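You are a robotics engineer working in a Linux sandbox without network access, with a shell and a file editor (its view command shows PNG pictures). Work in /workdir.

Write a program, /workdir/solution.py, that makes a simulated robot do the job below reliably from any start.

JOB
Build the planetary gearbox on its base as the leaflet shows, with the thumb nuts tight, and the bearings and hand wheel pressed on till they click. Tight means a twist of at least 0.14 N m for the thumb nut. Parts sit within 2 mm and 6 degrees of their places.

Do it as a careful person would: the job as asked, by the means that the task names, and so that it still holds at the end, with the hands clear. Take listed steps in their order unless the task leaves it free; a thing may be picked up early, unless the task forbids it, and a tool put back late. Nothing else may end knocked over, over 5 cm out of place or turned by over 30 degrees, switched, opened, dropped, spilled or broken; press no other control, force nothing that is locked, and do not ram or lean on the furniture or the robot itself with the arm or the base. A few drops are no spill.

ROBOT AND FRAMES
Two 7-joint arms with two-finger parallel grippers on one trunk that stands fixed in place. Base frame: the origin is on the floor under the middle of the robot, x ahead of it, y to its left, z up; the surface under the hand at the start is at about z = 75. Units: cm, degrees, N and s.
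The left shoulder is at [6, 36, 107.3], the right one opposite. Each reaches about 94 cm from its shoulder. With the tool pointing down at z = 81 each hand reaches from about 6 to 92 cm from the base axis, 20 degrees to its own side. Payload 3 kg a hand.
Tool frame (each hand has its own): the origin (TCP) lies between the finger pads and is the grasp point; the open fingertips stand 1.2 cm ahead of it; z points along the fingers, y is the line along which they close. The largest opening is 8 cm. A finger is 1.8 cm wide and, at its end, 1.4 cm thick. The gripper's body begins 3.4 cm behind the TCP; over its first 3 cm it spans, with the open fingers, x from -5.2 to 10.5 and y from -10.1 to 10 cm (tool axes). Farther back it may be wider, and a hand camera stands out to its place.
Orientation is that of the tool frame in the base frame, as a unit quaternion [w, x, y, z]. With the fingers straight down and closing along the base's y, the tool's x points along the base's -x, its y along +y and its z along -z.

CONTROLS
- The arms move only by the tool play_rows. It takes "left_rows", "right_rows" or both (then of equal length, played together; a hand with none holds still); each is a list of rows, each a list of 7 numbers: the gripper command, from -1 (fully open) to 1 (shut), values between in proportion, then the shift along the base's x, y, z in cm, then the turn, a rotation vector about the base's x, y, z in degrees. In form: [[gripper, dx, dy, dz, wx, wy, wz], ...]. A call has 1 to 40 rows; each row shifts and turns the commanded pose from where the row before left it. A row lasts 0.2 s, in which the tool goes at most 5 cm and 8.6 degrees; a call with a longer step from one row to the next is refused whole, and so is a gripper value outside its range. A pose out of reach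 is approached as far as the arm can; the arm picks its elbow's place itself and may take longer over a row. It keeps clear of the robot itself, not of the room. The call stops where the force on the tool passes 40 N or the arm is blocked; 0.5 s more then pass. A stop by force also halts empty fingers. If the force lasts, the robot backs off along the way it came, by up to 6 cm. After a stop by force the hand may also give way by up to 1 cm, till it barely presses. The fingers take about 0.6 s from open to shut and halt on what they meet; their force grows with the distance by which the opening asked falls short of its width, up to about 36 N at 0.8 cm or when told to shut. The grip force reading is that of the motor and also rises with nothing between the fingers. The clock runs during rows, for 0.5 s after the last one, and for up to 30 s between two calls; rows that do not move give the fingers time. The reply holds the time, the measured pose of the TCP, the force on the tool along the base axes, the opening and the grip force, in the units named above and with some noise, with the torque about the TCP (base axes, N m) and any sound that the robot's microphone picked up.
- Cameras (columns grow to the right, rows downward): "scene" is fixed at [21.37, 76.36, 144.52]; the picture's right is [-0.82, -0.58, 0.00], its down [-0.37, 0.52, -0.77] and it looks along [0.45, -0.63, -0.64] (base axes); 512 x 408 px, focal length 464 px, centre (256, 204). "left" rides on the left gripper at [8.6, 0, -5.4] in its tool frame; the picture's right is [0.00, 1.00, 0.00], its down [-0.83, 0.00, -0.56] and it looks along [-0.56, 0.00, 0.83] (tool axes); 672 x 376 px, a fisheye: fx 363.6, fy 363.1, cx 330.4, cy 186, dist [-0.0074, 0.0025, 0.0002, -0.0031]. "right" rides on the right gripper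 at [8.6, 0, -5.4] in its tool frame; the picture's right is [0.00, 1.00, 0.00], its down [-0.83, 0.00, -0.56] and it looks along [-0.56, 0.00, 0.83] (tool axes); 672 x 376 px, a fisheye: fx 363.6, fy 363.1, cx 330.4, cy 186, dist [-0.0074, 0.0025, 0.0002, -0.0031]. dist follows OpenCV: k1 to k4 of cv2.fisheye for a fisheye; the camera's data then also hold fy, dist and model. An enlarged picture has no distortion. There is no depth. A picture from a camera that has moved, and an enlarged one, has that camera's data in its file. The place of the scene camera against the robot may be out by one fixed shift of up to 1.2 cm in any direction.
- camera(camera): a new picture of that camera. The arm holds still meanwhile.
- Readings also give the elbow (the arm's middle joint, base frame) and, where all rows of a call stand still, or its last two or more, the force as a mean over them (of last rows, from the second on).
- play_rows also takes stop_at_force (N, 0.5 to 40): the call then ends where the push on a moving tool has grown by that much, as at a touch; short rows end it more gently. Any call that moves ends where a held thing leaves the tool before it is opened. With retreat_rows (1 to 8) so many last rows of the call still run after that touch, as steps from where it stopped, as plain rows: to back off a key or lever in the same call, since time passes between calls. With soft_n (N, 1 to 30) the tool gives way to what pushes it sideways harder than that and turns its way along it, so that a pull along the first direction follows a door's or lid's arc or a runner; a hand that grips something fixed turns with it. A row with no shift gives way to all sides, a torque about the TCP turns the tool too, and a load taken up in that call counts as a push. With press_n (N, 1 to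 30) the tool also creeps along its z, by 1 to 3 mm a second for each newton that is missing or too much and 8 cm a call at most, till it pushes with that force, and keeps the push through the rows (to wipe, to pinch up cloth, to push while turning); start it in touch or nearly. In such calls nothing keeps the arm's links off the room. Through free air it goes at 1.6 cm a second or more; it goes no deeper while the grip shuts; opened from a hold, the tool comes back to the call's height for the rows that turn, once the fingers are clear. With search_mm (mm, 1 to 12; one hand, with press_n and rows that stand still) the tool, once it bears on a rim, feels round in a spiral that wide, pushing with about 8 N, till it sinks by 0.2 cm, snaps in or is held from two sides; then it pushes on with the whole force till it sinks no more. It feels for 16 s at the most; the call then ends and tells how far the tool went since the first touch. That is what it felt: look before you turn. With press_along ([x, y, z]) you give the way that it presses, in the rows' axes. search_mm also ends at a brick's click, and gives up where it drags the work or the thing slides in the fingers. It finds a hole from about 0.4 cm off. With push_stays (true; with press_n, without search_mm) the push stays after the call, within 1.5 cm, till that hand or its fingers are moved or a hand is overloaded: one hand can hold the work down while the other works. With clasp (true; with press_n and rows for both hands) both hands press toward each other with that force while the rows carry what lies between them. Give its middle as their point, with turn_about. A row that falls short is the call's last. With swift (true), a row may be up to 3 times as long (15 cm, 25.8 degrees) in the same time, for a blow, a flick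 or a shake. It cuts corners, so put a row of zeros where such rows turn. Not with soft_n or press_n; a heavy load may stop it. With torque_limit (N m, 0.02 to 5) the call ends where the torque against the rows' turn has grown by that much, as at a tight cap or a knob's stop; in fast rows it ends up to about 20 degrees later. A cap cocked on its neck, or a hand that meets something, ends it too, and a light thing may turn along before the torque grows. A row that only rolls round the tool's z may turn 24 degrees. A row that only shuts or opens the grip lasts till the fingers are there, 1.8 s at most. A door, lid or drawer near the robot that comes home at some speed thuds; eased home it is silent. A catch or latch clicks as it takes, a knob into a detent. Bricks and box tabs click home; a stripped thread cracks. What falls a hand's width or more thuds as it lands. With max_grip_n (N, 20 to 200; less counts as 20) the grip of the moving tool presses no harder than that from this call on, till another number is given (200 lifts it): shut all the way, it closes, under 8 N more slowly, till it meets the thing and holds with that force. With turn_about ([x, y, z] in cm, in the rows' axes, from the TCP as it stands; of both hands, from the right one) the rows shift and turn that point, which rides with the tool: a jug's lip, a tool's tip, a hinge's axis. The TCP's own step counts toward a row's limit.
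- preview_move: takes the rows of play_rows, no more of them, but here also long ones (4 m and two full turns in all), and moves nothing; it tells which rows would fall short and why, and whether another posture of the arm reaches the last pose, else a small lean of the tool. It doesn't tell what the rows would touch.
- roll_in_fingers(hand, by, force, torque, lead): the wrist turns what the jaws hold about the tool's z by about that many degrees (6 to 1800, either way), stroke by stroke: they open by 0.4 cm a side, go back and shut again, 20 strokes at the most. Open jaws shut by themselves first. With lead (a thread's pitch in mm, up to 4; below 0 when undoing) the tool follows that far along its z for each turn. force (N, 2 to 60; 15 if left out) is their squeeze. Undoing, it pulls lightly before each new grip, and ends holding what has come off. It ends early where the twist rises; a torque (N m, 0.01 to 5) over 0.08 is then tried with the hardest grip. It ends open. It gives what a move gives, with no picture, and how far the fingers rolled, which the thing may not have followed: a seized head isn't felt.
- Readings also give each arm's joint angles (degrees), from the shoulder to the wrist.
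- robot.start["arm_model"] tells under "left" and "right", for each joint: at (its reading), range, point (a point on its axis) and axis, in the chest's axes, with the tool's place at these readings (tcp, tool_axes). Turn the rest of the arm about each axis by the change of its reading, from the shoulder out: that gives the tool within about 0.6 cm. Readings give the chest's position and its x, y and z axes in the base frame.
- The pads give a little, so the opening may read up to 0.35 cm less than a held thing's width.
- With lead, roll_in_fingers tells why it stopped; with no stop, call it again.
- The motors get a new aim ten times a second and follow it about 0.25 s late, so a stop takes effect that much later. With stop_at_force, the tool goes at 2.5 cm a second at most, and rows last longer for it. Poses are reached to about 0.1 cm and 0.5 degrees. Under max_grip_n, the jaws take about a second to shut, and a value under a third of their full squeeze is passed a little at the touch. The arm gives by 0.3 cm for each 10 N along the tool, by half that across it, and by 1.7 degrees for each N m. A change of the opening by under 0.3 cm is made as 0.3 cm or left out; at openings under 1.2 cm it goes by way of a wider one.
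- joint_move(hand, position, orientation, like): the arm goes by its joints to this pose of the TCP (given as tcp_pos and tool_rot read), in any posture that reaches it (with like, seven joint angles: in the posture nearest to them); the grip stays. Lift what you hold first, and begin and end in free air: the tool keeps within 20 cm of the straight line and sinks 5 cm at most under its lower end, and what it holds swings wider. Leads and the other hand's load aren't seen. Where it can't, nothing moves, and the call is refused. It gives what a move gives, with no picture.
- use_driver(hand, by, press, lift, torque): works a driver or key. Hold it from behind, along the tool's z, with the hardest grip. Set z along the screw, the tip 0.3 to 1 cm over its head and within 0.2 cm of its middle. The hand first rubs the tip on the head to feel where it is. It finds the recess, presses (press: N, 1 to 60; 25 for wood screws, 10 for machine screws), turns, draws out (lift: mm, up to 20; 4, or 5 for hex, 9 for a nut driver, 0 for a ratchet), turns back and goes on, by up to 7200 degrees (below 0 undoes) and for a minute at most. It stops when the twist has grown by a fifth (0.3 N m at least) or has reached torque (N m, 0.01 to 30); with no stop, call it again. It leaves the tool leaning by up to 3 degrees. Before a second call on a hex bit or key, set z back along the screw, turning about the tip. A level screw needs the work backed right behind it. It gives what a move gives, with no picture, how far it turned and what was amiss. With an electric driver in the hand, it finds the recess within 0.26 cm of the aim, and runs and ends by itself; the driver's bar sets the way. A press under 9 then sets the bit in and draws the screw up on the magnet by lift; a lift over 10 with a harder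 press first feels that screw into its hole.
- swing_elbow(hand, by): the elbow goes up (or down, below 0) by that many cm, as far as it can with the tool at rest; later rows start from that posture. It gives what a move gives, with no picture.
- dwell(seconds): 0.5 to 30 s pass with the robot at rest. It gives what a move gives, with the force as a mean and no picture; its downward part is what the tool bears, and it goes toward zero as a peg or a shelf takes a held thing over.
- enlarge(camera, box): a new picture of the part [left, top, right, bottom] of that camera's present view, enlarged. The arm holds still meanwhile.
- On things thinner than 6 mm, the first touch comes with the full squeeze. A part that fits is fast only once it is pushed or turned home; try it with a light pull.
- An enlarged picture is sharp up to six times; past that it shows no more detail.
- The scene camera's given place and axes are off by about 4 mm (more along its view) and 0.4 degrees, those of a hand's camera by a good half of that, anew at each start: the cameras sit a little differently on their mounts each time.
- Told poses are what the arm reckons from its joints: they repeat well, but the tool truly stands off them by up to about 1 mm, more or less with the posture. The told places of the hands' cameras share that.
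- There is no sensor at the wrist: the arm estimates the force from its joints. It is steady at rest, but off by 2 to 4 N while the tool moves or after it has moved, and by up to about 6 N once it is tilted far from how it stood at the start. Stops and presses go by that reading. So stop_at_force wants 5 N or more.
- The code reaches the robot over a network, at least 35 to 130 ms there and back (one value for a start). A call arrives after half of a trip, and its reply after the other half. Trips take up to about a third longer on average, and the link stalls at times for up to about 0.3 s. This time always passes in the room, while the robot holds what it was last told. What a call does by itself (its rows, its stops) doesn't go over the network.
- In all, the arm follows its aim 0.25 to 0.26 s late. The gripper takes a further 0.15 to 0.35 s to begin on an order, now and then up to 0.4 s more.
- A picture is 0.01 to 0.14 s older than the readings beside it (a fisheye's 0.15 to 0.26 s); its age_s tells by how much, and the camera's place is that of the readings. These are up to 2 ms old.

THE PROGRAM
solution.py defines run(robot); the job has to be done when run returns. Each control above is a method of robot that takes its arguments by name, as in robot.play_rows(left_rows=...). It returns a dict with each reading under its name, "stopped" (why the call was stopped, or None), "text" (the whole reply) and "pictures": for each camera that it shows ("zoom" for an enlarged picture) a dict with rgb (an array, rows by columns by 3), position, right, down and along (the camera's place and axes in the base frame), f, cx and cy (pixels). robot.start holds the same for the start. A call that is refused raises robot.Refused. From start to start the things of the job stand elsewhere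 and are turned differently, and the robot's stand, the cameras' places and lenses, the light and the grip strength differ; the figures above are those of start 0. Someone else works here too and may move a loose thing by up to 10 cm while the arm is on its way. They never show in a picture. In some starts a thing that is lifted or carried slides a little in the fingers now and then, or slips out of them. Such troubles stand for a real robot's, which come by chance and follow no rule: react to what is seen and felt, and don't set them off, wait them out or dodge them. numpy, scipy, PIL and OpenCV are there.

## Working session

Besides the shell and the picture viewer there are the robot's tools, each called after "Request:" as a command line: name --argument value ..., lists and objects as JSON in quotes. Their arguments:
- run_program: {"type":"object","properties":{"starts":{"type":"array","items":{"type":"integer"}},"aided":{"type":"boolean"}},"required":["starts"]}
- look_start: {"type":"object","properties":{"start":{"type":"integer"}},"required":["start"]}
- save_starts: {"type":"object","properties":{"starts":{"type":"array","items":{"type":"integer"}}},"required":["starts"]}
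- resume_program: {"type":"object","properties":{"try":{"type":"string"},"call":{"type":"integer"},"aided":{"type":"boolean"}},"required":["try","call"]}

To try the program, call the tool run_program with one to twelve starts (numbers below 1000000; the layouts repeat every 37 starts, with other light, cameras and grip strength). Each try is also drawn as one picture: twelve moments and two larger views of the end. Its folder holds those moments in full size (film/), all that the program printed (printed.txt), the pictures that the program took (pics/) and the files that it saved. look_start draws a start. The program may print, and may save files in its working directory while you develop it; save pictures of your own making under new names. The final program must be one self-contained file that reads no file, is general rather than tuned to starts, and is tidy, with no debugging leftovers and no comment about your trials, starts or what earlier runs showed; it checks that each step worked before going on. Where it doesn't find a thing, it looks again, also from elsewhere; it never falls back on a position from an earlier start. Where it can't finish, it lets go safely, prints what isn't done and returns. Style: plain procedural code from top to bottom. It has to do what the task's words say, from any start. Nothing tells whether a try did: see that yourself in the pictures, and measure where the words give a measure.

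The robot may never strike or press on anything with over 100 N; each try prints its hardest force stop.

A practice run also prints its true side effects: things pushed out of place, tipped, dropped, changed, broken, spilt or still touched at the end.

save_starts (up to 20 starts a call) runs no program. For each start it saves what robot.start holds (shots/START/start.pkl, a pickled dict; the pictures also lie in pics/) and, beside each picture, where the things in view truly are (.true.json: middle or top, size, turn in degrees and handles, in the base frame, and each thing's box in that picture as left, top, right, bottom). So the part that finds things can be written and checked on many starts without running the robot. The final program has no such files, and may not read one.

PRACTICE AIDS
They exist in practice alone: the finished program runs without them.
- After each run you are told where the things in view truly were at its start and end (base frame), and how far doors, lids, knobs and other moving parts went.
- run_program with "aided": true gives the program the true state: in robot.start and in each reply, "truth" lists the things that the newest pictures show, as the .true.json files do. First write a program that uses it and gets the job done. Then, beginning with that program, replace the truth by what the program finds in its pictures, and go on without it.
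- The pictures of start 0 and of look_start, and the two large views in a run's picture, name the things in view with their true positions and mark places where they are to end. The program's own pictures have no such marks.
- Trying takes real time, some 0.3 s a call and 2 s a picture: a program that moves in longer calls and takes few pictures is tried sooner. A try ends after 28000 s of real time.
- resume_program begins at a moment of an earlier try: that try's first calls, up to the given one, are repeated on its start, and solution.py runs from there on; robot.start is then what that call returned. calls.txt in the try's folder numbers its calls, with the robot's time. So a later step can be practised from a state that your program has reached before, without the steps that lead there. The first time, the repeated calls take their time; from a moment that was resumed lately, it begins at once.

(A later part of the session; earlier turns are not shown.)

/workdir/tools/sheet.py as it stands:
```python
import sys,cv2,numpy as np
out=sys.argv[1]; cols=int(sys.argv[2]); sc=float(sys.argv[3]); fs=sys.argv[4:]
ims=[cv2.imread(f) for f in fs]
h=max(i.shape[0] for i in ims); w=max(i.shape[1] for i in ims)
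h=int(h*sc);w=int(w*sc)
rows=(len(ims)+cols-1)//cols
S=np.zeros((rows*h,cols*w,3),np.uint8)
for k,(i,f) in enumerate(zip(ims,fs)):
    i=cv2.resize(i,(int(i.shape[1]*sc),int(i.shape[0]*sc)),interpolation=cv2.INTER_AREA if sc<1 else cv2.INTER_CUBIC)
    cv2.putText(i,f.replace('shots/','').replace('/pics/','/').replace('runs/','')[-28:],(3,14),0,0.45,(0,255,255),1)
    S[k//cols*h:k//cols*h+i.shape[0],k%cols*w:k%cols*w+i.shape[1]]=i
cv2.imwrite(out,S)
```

```bash
cd /workdir; ls; ls runs; cat src/a_shapes.py
```

```text
__pycache__
pics
runs
shots
solution.py
src
start0
tmp
tools
002_start1
003_start0
004_start0
005_start0
006_start0
007_start0
from types import SimpleNamespace

import cv2
import numpy as np
from scipy.spatial.transform import Rotation

TABLE, TRAY = 75.0, 75.4
STUD_RING, PIN_RING = 3.6, 1.62
THIRDS = (0.0, 120.0, 240.0)
PAINTS = {"ground": (112, 112, 104), "steel": (130, 130, 127), "black": (25, 25, 24), "white": (180, 180, 168),
          "yellow": (200, 170, 40), "orange": (175, 70, 18), "red": (160, 20, 25), "blue": (35, 70, 165),
          "green": (40, 115, 45), "teal": (20, 110, 105), "purple": (75, 35, 135), "brass": (170, 120, 35)}
PAINT_NUMBER = {name: i for i, name in enumerate(PAINTS)}


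def turn(angle, axis="z"):
    return Rotation.from_euler(axis, angle, degrees=True).as_matrix()


def toward(angle, length=1.0):
    return length * np.array([np.cos(np.radians(angle)), np.sin(np.radians(angle)), 0.0])


def bearing_of(vector):
    return float(np.degrees(np.arctan2(vector[1], vector[0])))


def wrap(angle, period=360.0):
    return (angle + period / 2) % period - period / 2


def circle(radius, centre=(0, 0), corners=48):
    a = np.arange(corners) * 2 * np.pi / corners
    return np.stack([centre[0] + radius * np.cos(a), centre[1] + radius * np.sin(a)], 1)


def rectangle(x, y, centre=(0, 0)):
    return np.array([[x, -y], [x, y], [-x, y], [-x, -y]]) / 2 + centre


def rosette(half, count):
    """An outline of `count` like sectors; `half` gives the upper half of the one on the x axis."""
    half = np.array(half, float)
    sector = np.vstack([half[::-1] * [1, -1], half])
    return np.vstack([sector @ turn(360 * i / count)[:2, :2].T for i in range(count)])


def prism(outline, foot, top, paint, holes=(), chamfer=0.0, marks="tfcl", relief=0.0):
    """An upright solid. marks: which edges to trust (top, foot, crease, limb)."""
    loops = [outline] + [hole[::-1] for hole in holes]
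    points, normals = [], []
    for loop in loops:
        side = np.roll(loop, -1, 0) - loop
        length = np.linalg.norm(side, axis=1)
        ends = np.cumsum(length)
        count = max(20, int(ends[-1] / (0.05 + ends[-1] / 400)))
        along = (np.arange(count) + 0.5) * ends[-1] / count
        k = np.searchsorted(ends, along)
        unit = side[k] / length[k, None]
        points.append(loop[k] + unit * (along - ends[k] + length[k])[:, None])
        normals.append(unit[:, ::-1] * [1, -1])
    return dict(loops=loops, points=points, normals=normals, foot=foot, top=top, paint=PAINT_NUMBER[paint],
                chamfer=chamfer, marks=marks, relief=relief)


def lugged(radius=2.98, lug=0.7):
    cap = [(STUD_RING + lug * np.cos(a), lug * np.sin(a)) for a in np.radians(np.arange(7.5, 90, 15))]
    arc = [(radius * np.cos(a), radius * np.sin(a)) for a in np.linspace(np.arcsin(lug / radius), np.radians(57.5), 10)]
    return rosette(cap + arc, 3)


def posts(ring, radius, foot, top, paint, chamfer=0.0, marks="tl"):
    return [prism(circle(radius, toward(a, ring), 24), foot, top, paint, (), chamfer, marks) for a in THIRDS]


GEAR = rosette([(0.95, 0.058), (0.869, 0.098), (0.788, 0.131), (0.707, 0.138), (0.607, 0.13), (0.592, 0.18)], 9)
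RING_TEETH = rosette([(2.625, 0.07), (2.495, 0.118), (2.36, 0.17), (2.3, 0.19)], 27)
LUG_HOLES = [circle(0.325, toward(a, STUD_RING), 24) for a in THIRDS]
SHAPES = {
    "base": [prism(rectangle(10.95, 11.95), 0, 0.8, "steel", (), 0.04, "tc"),
             prism(lugged(), 0.8, 1.38, "black", marks="tfl"),
             prism(circle(2.4), 1.38, 1.9, "black", [circle(1.52)], 0.03, "tcl"),
             *posts(STUD_RING, 0.69, 0.8, 3.3, "black", marks="tfl"), *posts(STUD_RING, 0.293, 3.3, 8.87, "steel", 0.1)],
    "bearing": [prism(circle(1.5), 0, 0.9, "steel", [circle(1.257)], 0.03, "tfc", 0.03),
                prism(circle(0.782), 0, 0.9, "steel", [circle(0.495)], 0.03, "tc"),
                prism(circle(1.257), 0, 0.85, "black", [circle(0.782)], marks="")],
    "output carrier": [prism(circle(0.48), 0, 0.8, "white", marks=""),
                       prism(circle(2.25, corners=64), 0.8, 1.79, "white", (), 0.06),
                       *posts(PIN_RING, 0.25, 1.79, 2.88, "steel", 0.08)],
    "upper carrier": [prism(circle(2.25, corners=64), 0, 1.02, "green", [rectangle(0.94, 0.94)], 0.1, relief=0.04),
                      *posts(PIN_RING, 0.25, 1.02, 2.08, "steel", 0.08)],
    "planet": [prism(GEAR, 0, 1.21, "yellow", [circle(0.262, corners=24)], 0.11, relief=0.04)],
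    "sun gear": [prism(GEAR, 0, 1.27, "orange", (), 0.1, relief=0.04),
                 prism(rectangle(0.89, 0.89), 1.27, 2.28, "orange", (), 0.11)],
    "input gear": [prism(GEAR, 0, 1.2, "red", (), 0.1, relief=0.04),
                   prism(circle(0.48), 1.2, 4.1, "red", (), 0.1, "tl")],
    "ring gear": [prism(lugged(), 0, 1.2, "blue", [RING_TEETH] + LUG_HOLES, 0.1, relief=0.04)],
    "spacer ring": [prism(lugged(), 0, 1.12, "white", [circle(2.626, corners=64)] + LUG_HOLES, 0.07, relief=0.04)],
    "cover": [prism(lugged(), 0, 1.02, "teal", [circle(1.51)] + LUG_HOLES, 0.1, relief=0.04),
              prism(circle(1.51), 0, 0.46, "teal", [circle(0.64)], marks="t")],
    "thumb nut": [prism(circle(1.067), 0, 1.4, "black", [circle(0.473)], 0.03, "tfl"),
                  prism(circle(0.473), 0, 1.4, "brass", [circle(0.33)], marks="tc")],
    "hand wheel": [prism(circle(1.48), 0, 1.77, "purple", (), 0.03)],
    "finger": [prism(rectangle(1.9, 1.5, (0, 0.71)), -0.03, 1.9, "black", marks=""),
               prism(rectangle(2.1, 2.2, (0, 1.35)), 1.9, 3.0, "black", marks=""),
               prism(rectangle(2.3, 2.2, (0, 2.1)), 3.0, 4.6, "white", marks="")],
}
SYMMETRY = {"base": 360, "output carrier": 120, "upper carrier": 360, "planet": 40, "sun gear": 360, "input gear": 40,
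            "ring gear": 120, "spacer ring": 120, "cover": 120}
```

```bash
cd /workdir; cat src/b_vision.py
```

```text
CHROMA_AXES = np.array([[1, -1, 0], [1, 1, -2]]) / np.array([[2 ** 0.5], [6 ** 0.5]])
PAINT_CHROMA = np.array([CHROMA_AXES @ c / (np.mean(c) + 20) for c in PAINTS.values()])


def thing(kind, place, yaw=0.0):
    """A part's pose: p is the middle of its underside, R its axes."""
    return dict(kind=kind, p=np.array(place, float), R=turn(yaw))


def yaw_of(part):
    return bearing_of(part["R"][:, 0])


def project(view, points):
    q = (points - view["eye"]) @ view["axes"].T
    return q[..., :2] / np.maximum(q[..., 2:], 0.5) * view["f"] + view["centre"]


def gradients(view, blur):
    """Gradients of brightness and two colour channels, each relative to the local brightness."""
    if blur not in view["gradients"]:
        rgb = view["rgb"].astype(np.float32)
        level = cv2.GaussianBlur(rgb.mean(2), (0, 0), 4 + blur) + 20
        channels = cv2.GaussianBlur(rgb @ np.vstack([[1 / 3] * 3, CHROMA_AXES]).T.astype(np.float32), (0, 0), blur)
        both = [cv2.Sobel(channels, cv2.CV_32F, 1 - i, i) for i in (0, 1)]
        view["gradients"][blur] = np.concatenate(both, 2) * (2.5 * (blur + 0.7) / 8 / level[..., None])
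    return view["gradients"][blur]


def render(view, parts):
    """Per pixel: the height of the nearest surface, its paint, and the number of its part (0: none)."""
    slices = []
    for number, part in enumerate(parts, 1):
        for solid in SHAPES[part["kind"]]:
            flat = np.vstack(solid["loops"]) @ part["R"][:, :2].T + part["p"]
            cuts = np.cumsum([len(loop) for loop in solid["loops"]])[:-1]
            heights = np.linspace(solid["foot"], solid["top"], int((solid["top"] - solid["foot"]) / 0.07) + 2)
            pixels = project(view, flat + heights[:, None, None] * part["R"][:, 2])
            pixels = np.clip(pixels * 8, -1e5, 1e5).round().astype(np.int32)
            for z, loops in zip(heights, pixels):
                slices.append((part["p"][2] + z, solid["paint"], number, np.split(loops, cuts)))
    slices.sort(key=lambda s: s[0])
    index = np.zeros(view["rgb"].shape[:2], np.int32)
    for i, s in enumerate(slices, 1):
        cv2.fillPoly(index, s[3], i, shift=3)
    return index, np.array([(0, 0, 0)] + [s[:3] for s in slices])


def outline_points(view, part):
    """Points on the part's edges as this view would see them, with each edge's way and its outward way."""
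    eye = (view["eye"] - part["p"]) @ part["R"]
    found = []
    up = np.array([0.0, 0.0, 1.0])
    for number, solid in enumerate(SHAPES[part["kind"]]):
        c = solid["chamfer"]
        for loop, (p, n) in enumerate(zip(solid["points"], solid["normals"])):
            facing = ((eye[:2] - p) * n).sum(1)
            flat = (-facing > eye[2] - solid["top"]) * 1.0
            p, n = np.pad(p, ((0, 0), (0, 1))), np.pad(n, ((0, 0), (0, 1)))
            way = np.cross(up, n)
            edges = {"t": (facing < 0, p - c * n * flat[:, None] + np.outer(solid["top"] - c + c * flat, up), n + up / 2),
                     "c": (facing > 0, p + (solid["top"] - c) * up, n),
                     "f": (facing > 0, p + (solid["foot"] + solid["relief"]) * up, n - up / 2)}
            for mark, (chosen, points, outward) in edges.items():
                if mark in solid["marks"]:
                    tag = np.tile([number, loop, "tfcl".index(mark)], (chosen.sum(), 1))
                    found.append(np.hstack([points[chosen], way[chosen], outward[chosen], tag]))
            if "l" in solid["marks"] and loop == 0:
                heights = np.arange(solid["foot"] + 0.12, solid["top"] - c - 0.03, 0.1)
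                for i in np.flatnonzero(facing * np.roll(facing, -1) < 0):
                    j = (i + 1) % len(p)
                    side = np.cross(up, eye - p[i])
                    side *= np.sign(side @ (n[i] + n[j])) / np.linalg.norm(side)
                    at = p[i] if (p[i] - p[j]) @ side > 0 else p[j]
                    found.append(np.hstack([at + np.outer(heights, up), np.tile([*up, *side, number, 0, 3], (len(heights), 1))]))
    found = np.vstack(found)
    return found[:, :3] @ part["R"].T + part["p"], found[:, 3:6] @ part["R"].T, found[:, 6:9] @ part["R"].T, found[:, 9:].astype(int)


def visible_edges(view, part, others=()):
    """The part's edge points that nothing hides, with the colour step expected across each."""
    points, way, outward, tag = outline_points(view, part)
    pixel = project(view, points)
    along = project(view, points + 0.01 * way) - pixel
    normal = along[:, ::-1] * [1, -1] / (np.linalg.norm(along, axis=1, keepdims=True) + 1e-9)
    normal *= np.where(((project(view, points + 0.01 * outward) - pixel) * normal).sum(1) < 0, -1, 1)[:, None]
    scale = view["f"] / np.linalg.norm(part["p"] - view["eye"])
    index, table = render(view, [part, *others, *view.get("fingers", ())])
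    size = np.array(index.shape[::-1])
    step = normal * (1.5 + 0.05 * scale)
    inner, outer = [table[index[tuple(np.clip(pixel + s * step, 0, size - 1).round().astype(int).T[::-1])]] for s in (-1, 1)]
    level = (points - part["p"]) @ part["R"][:, 2] + part["p"][2]
    crease = tag[:, 2] == 2
    seen = (inner[:, 2] == 1) & (inner[:, 0] < level + np.where(tag[:, 2] % 2, 0.45, 0.15))
    seen &= (outer[:, 0] < level + np.where(crease, 0.1, 0.02)) & (pixel > 4).all(1) & (pixel < size - 5).all(1)
    colour = PAINT_CHROMA[outer[:, 1].astype(int)] - PAINT_CHROMA[inner[:, 1].astype(int)]
    amount = np.linalg.norm(colour, axis=1, keepdims=True)
    colour = np.where(amount > 0.3, colour / (amount + 1e-9), 0)
    slope = np.stack([((project(view, points + d) - pixel) * normal).sum(1) for d in 1e-3 * np.eye(3)], 1) * 1e3
    weight = np.where(crease & (amount[:, 0] <= 0.3) & (inner[:, 1] == outer[:, 1]), 0.35, 1.0)
    edges = dict(points=points, pixel=pixel, normal=normal, colour=colour, slope=slope, weight=weight, tag=tag, outward=outward)
    return {name: value[seen] for name, value in edges.items()} | {"scale": scale}


def edge_strength(view, edges, pixels, blur):
    """How strongly the picture shows each edge at the given pixels (points by trials by 2)."""
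    pixels = pixels.astype(np.float32)
    g = cv2.remap(gradients(view, blur)[..., :3], pixels[..., 0], pixels[..., 1], cv2.INTER_LINEAR)
    h = cv2.remap(gradients(view, blur)[..., 3:], pixels[..., 0], pixels[..., 1], cv2.INTER_LINEAR)
    nx, ny = edges["normal"].T[:, :, None, None]
    across, along = g * nx + h * ny, h * nx - g * ny
    colour = edges["colour"][:, None]
    coloured = colour.any(2)
    across = np.where(coloured, (across[..., 1:] * colour).sum(2), np.linalg.norm(across, axis=2))
    along = np.where(coloured, np.abs((along[..., 1:] * colour).sum(2)), np.linalg.norm(along, axis=2))
    return across - 0.5 * along


def measure_edges(view, edges, reach):
    """For each edge point: how far along its normal the picture's edge lies (pixels), and a weight."""
    span = max(3.0, reach * edges["scale"])
    trials = np.linspace(-span, span, 2 * int(min(span, 20)) + 3)
    strength = edge_strength(view, edges, edges["pixel"][:, None] + trials[:, None] * edges["normal"][:, None],
                             1.2 if span < 25 else 2.5)
    peak = (strength[:, 1:-1] >= strength[:, :-2]) & (strength[:, 1:-1] > strength[:, 2:])
    k = 1 + np.argmax(peak * strength[:, 1:-1] * (1 - 0.6 * (trials[1:-1] / span) ** 2), 1)
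    a, b, c = [strength[np.arange(len(k)), k + i] for i in (-1, 0, 1)]
    offset = trials[k] + np.clip((a - c) / (2 * (a - 2 * b + c) - 1e-9), -0.5, 0.5) * (trials[1] - trials[0])
    return offset, edges["weight"] * peak.any(1) * np.clip((b - 0.04) / 0.25, 0, 1)


def robust_solve(rows, offsets, weights, width, spread, drift):
    """Least squares that ignores offsets far beyond `width`; the unknowns stay about `spread` from -drift."""
    x = np.zeros(rows.shape[1])
    stiffness = 1 / np.array(spread, float) ** 2
    for factor in (4, 2, 1.4, 1, 1, 1):
        w = weights / (1 + ((offsets - rows @ x) / (factor * width)) ** 2) ** 2 / width ** 2 / 8
        x = np.linalg.solve(rows.T @ (rows * w[:, None]) + np.diag(stiffness), rows.T @ (w * offsets) - stiffness * drift)
    return x


def pose_rows(edges, part):
    return np.hstack([edges["slope"], np.cross(edges["points"] - part["p"], edges["slope"]) * np.pi / 180])


def moved(part, step):
    return part | dict(p=part["p"] + step[:3], R=Rotation.from_rotvec(step[3:], degrees=True).as_matrix() @ part["R"])


def fit(view, part, others=(), rise=0.01, tilt=0.01, reach=0.15):
    """Draws the part's model onto the picture's edges. Its score is the share of edges that were found."""
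    drift = np.zeros(6)
    for reach in (reach, reach * 0.7, 0.08, 0.06, 0.05):
        edges = visible_edges(view, part, others)
        if len(edges["pixel"]) < 15:
            return part | dict(score=0.0)
        offsets, weights = measure_edges(view, edges, reach)
        rows, offsets = pose_rows(edges, part) / edges["scale"], offsets / edges["scale"]
        width = max(reach / 3, 0.8 / edges["scale"])
        step = robust_solve(rows, offsets, weights, width, [1, 1, rise, tilt, tilt, 20 if part["kind"] in SYMMETRY else 0.01], drift)
        part, drift = moved(part, step), drift + step
    near = np.abs(offsets - rows @ step) < max(0.03, 1.2 / edges["scale"])
    return part | dict(score=float((np.minimum(2 * weights, edges["weight"]) * near).sum() / edges["weight"].sum()))


def search(view, part, others=(), span=0.6, turns=(0,), step=0.08):
    """The part's best place on a level grid round its present one, at the best of the given turns."""
    line = np.arange(-int(span / step), int(span / step) + 1) * step
    shifts = np.array([(x, y, 0) for x in line for y in line])
    best = part | dict(score=0.0)
    for angle in turns:
        trial = part | dict(R=turn(angle) @ part["R"])
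        edges = visible_edges(view, trial, others)
        if len(edges["pixel"]) < 15:
            continue
        blur = float(np.clip(round(0.5 * step * edges["scale"]), 1, 6))
        chosen = np.linspace(0, len(edges["pixel"]) - 1, 220).astype(int)
        edges = {name: value[chosen] for name, value in edges.items() if name != "scale"}
        strength = edge_strength(view, edges, project(view, edges["points"][:, None] + shifts), blur)
        scores = edges["weight"] @ np.tanh(np.maximum(strength, 0) / 0.3) / edges["weight"].sum()
        if scores.max() > best["score"]:
            best = trial | dict(p=part["p"] + shifts[scores.argmax()], score=float(scores.max()))
    return best
```

```bash
cd /workdir; cat src/c_arm.py; cat tools/dbg.py; cat tools/mk.sh; cat tools/e4.py
```

```text
DOWN = np.diag([-1.0, 1.0, -1.0])
UP = np.array([0.0, 0.0, 1.0])
TIP = 1.2


def note(job, reply):
    job.now.update(reply)
    if "click" in reply["text"].lower():
        job.clicks += 1
    return reply


def tool_axes(yaw, lean=0.0):
    """Fingers down; at yaw 0 the camera is on the robot's side, and a lean above 0 is toward the camera."""
    return turn(yaw) @ turn(-lean, "y") @ DOWN


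def tool_pose(job, hand):
    w, x, y, z = job.now[hand + "_tool_rot"]
    return np.array(job.now[hand + "_tcp_pos"], float), Rotation.from_quat([x, y, z, w]).as_matrix()


def resume_aim(job, hand):
    """Takes the commanded pose to be the measured one, as it is after a stop."""
    arm = job.arms[hand]
    arm.p, arm.R = tool_pose(job, hand)
    arm.yaw += wrap(bearing_of(arm.R[:, 1]) - 90 - arm.yaw)
    arm.lean = float(np.degrees(np.arcsin(arm.R[:, 2] @ toward(arm.yaw))))


def rest(job, seconds=0.5):
    return note(job, job.robot.dwell(seconds=seconds))


def play(job, hand, steps, **options):
    arm = job.arms[hand]
    rows = [[arm.jaws, *map(float, step)] for step in steps]
    return note(job, job.robot.play_rows(**{hand + "_rows": rows}, **options))


def glide(job, hand, place, yaw=None, lean=None, pace=4.0, **options):
    """A straight move, `pace` cm a row. Tells whether it got to its end."""
    arm = job.arms[hand]
    start = np.array([*arm.p, arm.yaw, arm.lean])
    end = np.array([*place, arm.yaw if yaw is None else yaw, arm.lean if lean is None else lean])
    count = int(np.ceil(max(np.linalg.norm((end - start)[:3]) / pace, np.linalg.norm((end - start)[3:]) / 7.5, 1)))
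    share = np.ones(count) if count < 3 or pace < 1 else np.array([0.3, 0.7, *np.ones(count - 1), 0.7, 0.3])
    steps = []
    for point in start + np.outer(np.cumsum(share) / share.sum(), end - start):
        axes = tool_axes(*point[3:])
        steps.append([*(point[:3] - arm.p), *Rotation.from_matrix(axes @ arm.R.T).as_rotvec(degrees=True)])
        arm.p, arm.R, arm.yaw, arm.lean = point[:3], axes, point[3], point[4]
    for i in range(0, len(steps), 40):
        reply = play(job, hand, steps[i:i + 40], **options)
        if reply["stopped"] or "out of reach" in reply["text"]:
            rest(job)
            resume_aim(job, hand)
            return False
    return True


def set_jaws(job, hand, opening, **options):
    job.arms[hand].jaws = float(np.clip(1 - opening / 4, -1, 1))
    play(job, hand, np.zeros((3, 6)), **options)
    return job.now[hand + "_gripper_width"]


def camera_view(job, hand, picture):
    """A picture with its camera's pose, corrected for how the camera sits on its mount."""
    left, _, right = np.linalg.svd(np.array([picture["right"], picture["down"], picture["along"]], float))
    place, axes = tool_pose(job, hand)
    width = job.now[hand + "_gripper_width"]
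    fingers = [dict(kind="finger", p=place + axes @ [0, side * width / 2, TIP], R=axes @ np.diag([-side, side, -1.0]))
               for side in (1, -1)]
    view = dict(rgb=picture["rgb"], told=(np.array(picture["position"], float), left @ right), f=picture["f"],
                centre=np.array([picture["cx"], picture["cy"]]) - 0.5, gradients={}, fingers=fingers, tool=(place, axes))
    return remounted(view, job.arms[hand].mount)


def remounted(view, mount):
    eye, axes = view["told"]
    return view | dict(eye=eye + mount[:3] @ axes, axes=axes @ Rotation.from_rotvec(mount[3:] @ axes, degrees=True).as_matrix().T)


def look(job, hand, centre, radius):
    """An enlarged picture of what lies within `radius` of `centre`."""
    arm = job.arms[hand]
    place, axes = tool_pose(job, hand)
    ray = arm.lens_axes @ ((centre - place) @ axes - arm.lens_place)
    off_axis = np.hypot(ray[0], ray[1]) + 1e-9
    middle = arm.lens_centre + arm.lens_f * np.arctan2(off_axis, ray[2]) * ray[:2] / off_axis
    half = np.clip(arm.lens_f * np.arctan(radius / np.linalg.norm(ray)), 54, arm.lens_size[1] / 2)
    middle = np.clip(middle, half, arm.lens_size - half)
    reply = job.robot.enlarge(camera=hand, box=[int(v) for v in (*(middle - half), *(middle + half))])
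    return camera_view(job, hand, reply["pictures"]["zoom"])


def new_job(robot):
    job = SimpleNamespace(robot=robot, now=dict(robot.start), arms={}, clicks=0)
    for hand in ("left", "right"):
        picture = robot.start["pictures"][hand]
        place, axes = tool_pose(job, hand)
        job.arms[hand] = SimpleNamespace(
            yaw=0.0, jaws=-1.0, mount=np.zeros(6), lens_place=(picture["position"] - place) @ axes,
            lens_axes=np.array([picture["right"], picture["down"], picture["along"]]) @ axes, lens_f=picture["f"],
            lens_centre=np.array([picture["cx"], picture["cy"]]), lens_size=np.array(picture["rgb"].shape[1::-1]),
            shoulder=np.array(robot.start["chest position"]) + robot.start["arm_model"][hand]["point"][0])
        resume_aim(job, hand)
    return job


def calibrate(views, part, others=()):
    """Finds the camera's mount error from views of one level part. Gives it with the part's pose."""
    x = np.zeros(12 + 3 * len(views))
    spread = [0.3] * 3 + [0.4] * 3 + [2, 2, 0.08, 0.03, 0.03, 10] + [0.02] * (3 * len(views))
    for reach in (0.3, 0.25, 0.2, 0.12, 0.08, 0.06, 0.05):
        rows, offsets, weights = [], [], []
        for i, view in enumerate(views):
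            view = remounted(view, x[:6])
            trial = moved(part, x[6:12] + [*x[12 + 3 * i:15 + 3 * i], 0, 0, 0])
            edges = visible_edges(view, trial, others)
            offset, weight = measure_edges(view, edges, reach)
            block = np.zeros((len(offset), len(x)))
            block[:, :6] = -(pose_rows(edges, dict(p=view["eye"])).reshape(-1, 3) @ view["axes"].T).reshape(-1, 6)
            block[:, 6:12] = pose_rows(edges, trial)
            block[:, 12 + 3 * i:15 + 3 * i] = edges["slope"]
            rows.append(block / edges["scale"])
            offsets.append(offset / edges["scale"])
            weights.append(weight)
        x += robust_solve(np.vstack(rows), np.concatenate(offsets), np.concatenate(weights), reach / 3, spread, x)
    return x[:6], moved(part, x[6:12]), x[12:].reshape(-1, 3)


_count=[0]
def show(view,parts,others=(),label=''):
    im=(255*(view['rgb'][:,:,::-1]/255)**0.75).astype(np.uint8).copy()
    for k,part in enumerate(parts):
        e=visible_edges(view,part,[*others,*parts[:k],*parts[k+1:]])
        for p,t in zip(e['pixel'],e['tag']):
            cv2.circle(im,tuple((p*8).round().astype(int)),8,[(0,0,255),(255,0,255),(255,255,0),(0,255,0)][t[2]],-1,cv2.LINE_AA,3)
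    cv2.putText(im,label,(4,660),0,0.6,(0,255,255),2)
    _count[0]+=1
    cv2.imwrite(f'dbg_{_count[0]:03d}.jpg',im,[1,88])
def pp(part):
    return f"{part['kind']} {part['p'].round(3)} yaw {yaw_of(part):.2f} tilt {np.degrees(part['R'][:2,2]).round(2)} s {part.get('score',0):.2f}"
def st(job,tag,h='left'):
    r=job.now; a=job.arms[h]; p,R=tool_pose(job,h)
    print(f"{tag}: p {p} err {(p-a.p).round(2)} rot {Rotation.from_matrix(R@a.R.T).as_rotvec(degrees=True).round(2)} F {r[h+'_wrist_force']} M {r[h+'_moment']} w {r[h+'_gripper_width']} g {r[h+'_grip_force']} t {r['time_s']} {str(r['stopped'])[:90]}")
    extra=[l for l in r['text'].split('\n') if not l.startswith(('left_','right_','chest','time_s','left joints','right joints','stopped in','stops so far'))]
    if extra: print('    >>',extra)
#!/bin/bash
cd /workdir; cat src/[a-z]_*.py tools/dbg.py "$@" > solution.py; python3 -m py_compile solution.py
def run(robot):
    job=new_job(robot); h='left'; arm=job.arms[h]
    base=thing('base',[81.6,14,75],70)
    views=[]
    for yaw,z,back in ((-17,93,3),(-95,88,0),(60,88,0),(-17,86.5,0)):
        glide(job,h,base['p']*[1,1,0]-toward(yaw,back)+UP*z,yaw); st(job,'go'); rest(job); st(job,'rest')
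        views.append(look(job,h,base['p']+UP*3.5,7.5))
    arm.mount,base,sh=calibrate(views,base); print(arm.mount.round(3),pp(base),sh.round(3))
    for v in views:
        v=remounted(v,arm.mount); b=fit(v,base,rise=0.3); print(pp(b)); show(v,[b])
    # pull the base
    a=190.2; stud=base['p']+toward(a,3.6)
    set_jaws(job,h,3); glide(job,h,stud+UP*11.5,10.2); glide(job,h,stud+UP*6.5,pace=1.5); set_jaws(job,h,0)
    glide(job,h,arm.p+[-5,0,0],pace=0.8); st(job,'pulled'); set_jaws(job,h,3); glide(job,h,arm.p+UP*6)
    base['p']+=[-5,0,0]
    glide(job,h,base['p']+UP*13,-17); rest(job); v=look(job,h,base['p']+UP*3.5,7.5)
    base=fit(v,search(v,base,span=1.0,turns=np.arange(-16,17,4)),rise=0.2); print(pp(base)); show(v,[base])
    # bearing
    b=thing('bearing',[66.4,48.2,75.4]); set_jaws(job,h,4.2)
    yaw=10;lean=5
    glide(job,h,[66.4,48.2,88],yaw,lean); glide(job,h,[66.4,48.2,82],yaw,lean); rest(job); v=look(job,h,b['p']+UP*0.5,2.5)
    b=search(v,b); print(pp(b)); b2=fit(v,b,rise=0.3); print(pp(b2)); b=fit(v,b); print(pp(b)); show(v,[b])
    tip=b['p']+UP*0.42-toward(yaw,0.3)
    glide(job,h,tip-arm.R[:,2]*TIP+UP*1.2,pace=1.5); glide(job,h,tip-arm.R[:,2]*TIP,pace=0.4); rest(job); st(job,'down')
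    set_jaws(job,h,0); st(job,'grip'); p0,R0=tool_pose(job,h)
    glide(job,h,arm.p+UP*4,pace=1); rest(job); st(job,'lift'); p1,R1=tool_pose(job,h)
    held=b|dict(p=p1+R1@R0.T@(b['p']-p0),R=R1@R0.T@b['R']); print(pp(held))
    v=look(job,h,held['p']+UP*0.5,2.2); held=fit(v,held,rise=0.3,tilt=3); print(pp(held)); show(v,[held])
    grip=((held['p']-p1)@R1,R1.T@held['R']); print('grip',grip)
    a=yaw_of(base)+120; yaw=wrap(a-180); R=tool_axes(yaw,lean)
    seat=base['p']+UP*1.9
    glide(job,h,[arm.p[0],arm.p[1],88]); glide(job,h,(seat-R@grip[0])*[1,1,0]+UP*88,yaw,lean,pace=3)
    glide(job,h,seat-R@grip[0]+UP*4,pace=1.5); rest(job); st(job,'hover')
    p1,R1=tool_pose(job,h); held=held|dict(p=p1+R1@grip[0],R=R1@grip[1])
    v=look(job,h,base['p']+UP*2.5,6.5); base=fit(v,base,[held],rise=0.2); print(pp(base)); h2=fit(v,held,[base],rise=0.3,tilt=3); print(pp(held),pp(h2)); show(v,[base,h2])
    seat=base['p']+UP*1.9
    glide(job,h,seat-R@grip[0]+UP*0.3,pace=0.8); rest(job); st(job,'near')
    v=look(job,h,seat,3); show(v,[])
    for i in range(6):
        ok=glide(job,h,arm.p-UP*0.15,pace=0.05,stop_at_force=8); st(job,'in')
        if not ok: break
    v=look(job,h,seat,3); show(v,[])
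    set_jaws(job,h,3.6); glide(job,h,arm.p+UP*3,pace=1); rest(job)
    v=look(job,h,seat,3); b=fit(v,thing('bearing',seat-UP*0.3),[base],rise=0.3,tilt=3,reach=0.3); print(pp(b)); show(v,[b],[base])
    set_jaws(job,h,0)
    tip=b['p']+UP*0.9-toward(yaw,0.5)
    glide(job,h,tip-arm.R[:,2]*TIP+UP*0.3,pace=0.8)
    for f in (10,20,30):
        play(job,h,np.zeros((8,6)),press_n=f); st(job,f'press {f}')
    print(job.now['text'])
    resume_aim(job,h); glide(job,h,arm.p+UP*4,pace=1); rest(job); st(job,'up')
    v=look(job,h,seat,3); b=fit(v,thing('bearing',seat-UP*0.5),[base],rise=0.3,tilt=3,reach=0.3); print(pp(b)); show(v,[b],[base])
```

```bash
cd /workdir; ls runs/007_start0; cat runs/007_start0/printed.txt; cat tools/dev.py
```

```text
calls.txt
dbg_001.jpg
dbg_002.jpg
dbg_003.jpg
dbg_004.jpg
dbg_005.jpg
dbg_006.jpg
dbg_007.jpg
dbg_008.jpg
dbg_009.jpg
dbg_010.jpg
dbg_011.jpg
dbg_012.jpg
film
film.png
pics
printed.txt
solution.py
go: p [78.66 14.88 93.02] err [-0.07  0.    0.02] rot [ 0.13  0.1  -0.14] F [-1.0, 0.4, 1.8] M [-0.11, -0.1, 0.11] w 7.99 g 0.0 t 2.8 None
rest: p [78.65 14.9  93.  ] err [-0.08  0.02  0.  ] rot [ 0.13  0.1  -0.25] F [-1.3, 0.3, 1.3] M [-0.12, -0.1, 0.16] w 7.99 g 0.1 t 3.9 None
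go: p [81.56 14.06 88.01] err [-0.04  0.06  0.01] rot [-0.07  0.25 -0.27] F [-1.4, -0.1, 1.5] M [0.0, -0.09, 0.06] w 7.99 g 0.0 t 7.4 None
rest: p [81.56 14.05 88.02] err [-0.04  0.05  0.02] rot [-0.07  0.25 -0.11] F [-1.4, -0.1, 1.3] M [-0.01, -0.08, 0.07] w 7.99 g 0.0 t 8.5 None
go: p [81.56 14.07 87.98] err [-0.04  0.07 -0.02] rot [-0.04 -0.16 -0.1 ] F [1.4, -0.3, 0.4] M [-0.05, 0.17, -0.16] w 7.99 g 0.0 t 14.1 None
rest: p [81.56 14.08 87.98] err [-0.04  0.08 -0.02] rot [-0.14 -0.21 -0.25] F [1.5, -0.3, 0.1] M [-0.04, 0.17, -0.17] w 7.99 g 0.1 t 15.2 None
go: p [81.59 14.08 86.57] err [-0.01  0.08  0.07] rot [ 0.02  0.11 -0.14] F [2.3, 0.3, 0.6] M [-0.23, 0.25, 0.01] w 7.99 g 0.0 t 18.7 None
rest: p [81.58 14.09 86.55] err [-0.02  0.09  0.05] rot [ 0.03  0.23 -0.02] F [2.3, 0.2, 0.4] M [-0.24, 0.25, 0.01] w 7.99 g 0.0 t 19.8 None
[ 0.108 -0.234 -0.174 -0.086 -0.019  0.006] base [81.669 14.028 75.   ] yaw 70.18 tilt [-0. -0.] s 0.00 [[ 0.004  0.001  0.009]
 [-0.011 -0.007  0.009]
 [ 0.005 -0.011 -0.015]
 [ 0.002  0.017 -0.004]]
base [81.665 14.031 75.024] yaw 70.19 tilt [-0. -0.] s 0.82
base [81.658 14.02  75.011] yaw 70.16 tilt [-0. -0.] s 0.81
base [81.674 14.018 74.98 ] yaw 70.19 tilt [-0. -0.] s 0.77
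base [81.669 14.046 74.998] yaw 70.18 tilt [-0. -0.] s 0.79
pulled: p [73.12 13.49 81.46] err [-0.01  0.1  -0.04] rot [0.   0.   0.01] F [-0.5, 2.2, 0.3] M [-0.15, 0.05, 0.03] w 0.58 g 36.2 t 31.2 None
base [76.929 13.5   75.004] yaw 59.13 tilt [-0. -0.] s 0.80
bearing [66.4 48.2 75.4] yaw 0.00 tilt [0. 0.] s 0.94
bearing [66.391 48.233 75.375] yaw 0.00 tilt [-0. -0.] s 0.83
bearing [66.372 48.23  75.399] yaw 0.00 tilt [-0. -0.] s 0.83
down: p [66.05 48.29 77.85] err [0.08 0.13 0.84] rot [ 0.82 -0.22  0.6 ] F [-4.0, -0.8, 15.4] M [0.5, 0.12, 0.39] w 4.18 g 0.0 t 50.2 None
grip: p [66.12 48.27 77.58] err [0.15 0.11 0.57] rot [ 0.02 -0.06  0.11] F [-0.3, 0.6, 12.3] M [-0.06, 0.16, 0.14] w 0.0 g 26.4 t 51.8 None
lift: p [65.96 48.25 81.05] err [-0.01  0.09  0.04] rot [ 0.02 -0.06  0.22] F [1.2, 1.3, -0.2] M [-0.31, 0.03, 0.13] w 0.0 g 26.1 t 54.9 None
bearing [66.212 48.21  78.869] yaw 0.11 tilt [-0.    0.01] s 0.83
bearing [66.184 48.136 78.867] yaw 0.11 tilt [0.04 0.01] s 0.12
grip (array([-0.00714316, -0.15225213,  2.19193109]), array([[-9.80574184e-01, -1.74803519e-01, -8.89831444e-02],
       [-1.75520828e-01,  9.84475689e-01,  2.40237513e-04],
       [ 8.75597480e-02,  1.58539658e-02, -9.96033103e-01]]))
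hover: p [76.73 13.73 83.11] err [-0.    0.07  0.02] rot [0.03 0.18 0.18] F [0.9, -0.4, 0.6] M [-0.12, 0.1, 0.14] w 0.0 g 26.2 t 63.2 None
base [76.921 13.483 74.981] yaw 59.15 tilt [-0.01 -0.  ] s 0.68
bearing [76.919 13.577 80.926] yaw -10.80 tilt [ 0.29 -0.02] s 0.12 bearing [76.897 13.548 80.925] yaw -10.80 tilt [ 0.28 -0.02] s 0.01
near: p [76.73 13.75 79.4 ] err [0.01 0.11 0.04] rot [0.03 0.18 0.18] F [-0.5, 0.0, -0.8] M [-0.11, 0.03, 0.12] w 0.0 g 26.4 t 66.5 None
in: p [76.73 13.77 79.3 ] err [0.01 0.13 0.09] rot [0.03 0.18 0.18] F [-1.8, -0.1, 0.6] M [-0.09, -0.01, 0.11] w 0.0 g 26.3 t 68.0 None
in: p [76.7  13.74 79.11] err [-0.02  0.1   0.05] rot [0.03 0.18 0.18] F [-0.7, -0.5, 1.1] M [-0.01, 0.07, 0.25] w 0.0 g 26.6 t 69.4 None
in: p [76.73 13.76 78.9 ] err [ 0.01  0.12 -0.01] rot [0.03 0.18 0.18] F [-1.2, -0.4, 1.0] M [0.05, -0.01, 0.26] w 0.0 g 26.6 t 70.8 None
in: p [76.73 13.75 78.81] err [0.01 0.11 0.05] rot [0.03 0.18 0.18] F [-1.0, 0.5, 0.9] M [-0.05, -0.06, 0.13] w 0.0 g 26.1 t 72.2 None
in: p [76.71 13.74 78.6 ] err [-0.01  0.1  -0.01] rot [0.03 0.18 0.18] F [-1.3, 2.2, 1.6] M [-0.25, -0.11, 0.14] w 0.0 g 26.2 t 73.6 None
in: p [76.73 13.74 78.51] err [0.01 0.1  0.05] rot [0.03 0.18 0.18] F [0.3, 3.0, 1.4] M [-0.37, -0.04, 0.06] w 0.0 g 26.3 t 75.0 None
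bearing [77.053 13.587 76.591] yaw 0.00 tilt [ 0.35 -0.31] s 0.16
press 10: p [76.58 13.7  78.16] err [ 0.13  0.1  -0.83] rot [0.26 0.18 0.19] F [-3.6, 0.3, 9.7] M [0.26, 0.28, 0.07] w 0.0 g 27.3 t 85.3 None
press 20: p [76.59 13.7  78.15] err [ 0.14  0.1  -0.84] rot [0.49 0.41 0.2 ] F [-10.4, 0.9, 19.0] M [0.38, 0.43, 0.11] w 0.0 g 28.0 t 87.5 None
press 30: p [76.59 13.69 78.13] err [ 0.14  0.09 -0.86] rot [0.6  0.41 0.32] F [-15.6, 2.4, 29.3] M [0.51, 0.58, 0.14] w 0.0 g 28.5 t 89.7 None
time_s: 89.7
left_tcp_pos: [76.59, 13.69, 78.13]
left_tool_rot: [0.04, 0.005, 0.999, 0.005]
left_wrist_force: [-15.6, 2.4, 29.3]
left_mean force: [-15.08, 2.29, 27.89]
left_moment: [0.51, 0.58, 0.14]
left_gripper_width: 0.0
left_grip_force: 28.5
left_joint angles: [16.9, 54.6, 1.1, 79.6, -4.3, 41.8, 20.0]
left_elbow: [35.2, 27.01, 118.91]
right_tcp_pos: [61.83, -24.58, 105.93]
right_tool_rot: [0.001, 0.0, 1.0, 0.0]
right_wrist_force: [-1.1, 0.1, -0.5]
right_mean force: [-1.1, 0.05, -0.54]
right_moment: [0.05, 0.01, 0.03]
right_gripper_width: 7.99
right_grip_force: 0.1
right_joint angles: [6.9, 4.6, 4.8, 114.7, -0.5, 60.7, 11.9]
right_elbow: [16.59, -33.99, 138.08]
left joints allow a turn about the tool's z of: [250.0, -120.0]
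chest position: [-0.11, 0.01, 107.3]
chest axes: [[1.0, 0.0, 0.0011], [0.0, 1.0, 0.0001], [-0.0011, -0.0001, 1.0]]
up: p [76.69 13.75 80.55] err [ 0.1   0.06 -1.58] rot [-0.55 -0.57 -0.05] F [1.2, 0.0, 0.6] M [0.04, 0.22, 0.08] w 0.0 g 28.3 t 92.8 None
bearing [76.581 13.509 76.351] yaw 0.01 tilt [ 1.77 -0.34] s 0.31
import json,sys,glob
for f in ['a_shapes','b_vision']:
    exec(open(f'/workdir/src/{f}.py').read())
def load(p):
    j=json.load(open(p[:-4]+'.json'))
    A=np.array([j['right'],j['down'],j['along']]); U,_,V=np.linalg.svd(A)
    return dict(rgb=cv2.imread(p)[:,:,::-1].copy(),eye=np.array(j['position'],float),axes=U@V,f=j['f'],centre=np.array([j['cx'],j['cy']])-0.5,gradients={},name=p)
def overlay(view,part,others=(),reach=None,sc=1,im=None):
    if im is None:
        im=(255*(view['rgb'][:,:,::-1]/255)**0.75).astype(np.uint8).copy()
        im=cv2.resize(im,None,fx=sc,fy=sc,interpolation=cv2.INTER_CUBIC)
    e=visible_edges(view,part,others)
    for p,t in zip(e['pixel'],e['tag']):
        cv2.circle(im,tuple((((p+0.5)*sc-0.5)*8).round().astype(int)),8,[(0,0,255),(255,0,255),(255,255,0),(0,255,0)][t[2]],-1,cv2.LINE_AA,3)
    return im
def sheet(ims,cols,out,sc=1):
    h=max(i.shape[0] for i in ims); w=max(i.shape[1] for i in ims)
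    rows=(len(ims)+cols-1)//cols
    S=np.zeros((rows*h,cols*w,3),np.uint8)
    for k,i in enumerate(ims): S[k//cols*h:k//cols*h+i.shape[0],k%cols*w:k%cols*w+i.shape[1]]=i
    if sc!=1: S=cv2.resize(S,None,fx=sc,fy=sc,interpolation=cv2.INTER_AREA)
    cv2.imwrite(out,S)
```

```bash
cd /workdir; python3 tools/sheet.py tmp/s.png 3 0.7 runs/007_start0/dbg_006.jpg runs/007_start0/dbg_007.jpg runs/007_start0/dbg_008.jpg runs/007_start0/dbg_009.jpg runs/007_start0/dbg_010.jpg runs/007_start0/dbg_011.jpg; cat runs/007_start0/calls.txt | head -70
```

```text
1 2.8 s play_rows
2 3.9 s dwell
3 4.0 s enlarge
4 7.4 s play_rows
5 8.5 s dwell
6 8.6 s enlarge
7 14.1 s play_rows
8 15.2 s dwell
9 15.3 s enlarge
10 18.7 s play_rows
11 19.8 s dwell
12 19.9 s enlarge
13 23.6 s play_rows
14 25.6 s play_rows
15 27.6 s play_rows
16 29.2 s play_rows
17 31.2 s play_rows
18 32.8 s play_rows
19 33.8 s play_rows
20 35.8 s play_rows
21 36.9 s dwell
22 37.0 s enlarge
23 40.0 s play_rows
24 43.2 s play_rows
25 44.3 s play_rows
26 45.4 s dwell
27 45.5 s enlarge
28 47.7 s play_rows
29 49.1 s play_rows
30 50.2 s dwell
31 51.8 s play_rows
32 53.8 s play_rows
33 54.9 s dwell
34 55.0 s enlarge
35 56.3 s play_rows
36 60.1 s play_rows
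37 62.1 s play_rows
38 63.2 s dwell
39 63.3 s enlarge
40 65.4 s play_rows
41 66.5 s dwell
42 66.6 s enlarge
43 68.0 s play_rows
44 69.4 s play_rows
45 70.8 s play_rows
46 72.2 s play_rows
47 73.6 s play_rows
48 75.0 s play_rows
49 75.1 s enlarge
50 76.8 s play_rows
51 78.6 s play_rows
52 79.7 s dwell
53 79.8 s enlarge
54 81.7 s play_rows
55 83.1 s play_rows
56 85.3 s play_rows
57 87.5 s play_rows
58 89.7 s play_rows
59 91.7 s play_rows
60 92.8 s dwell
61 92.9 s enlarge
```

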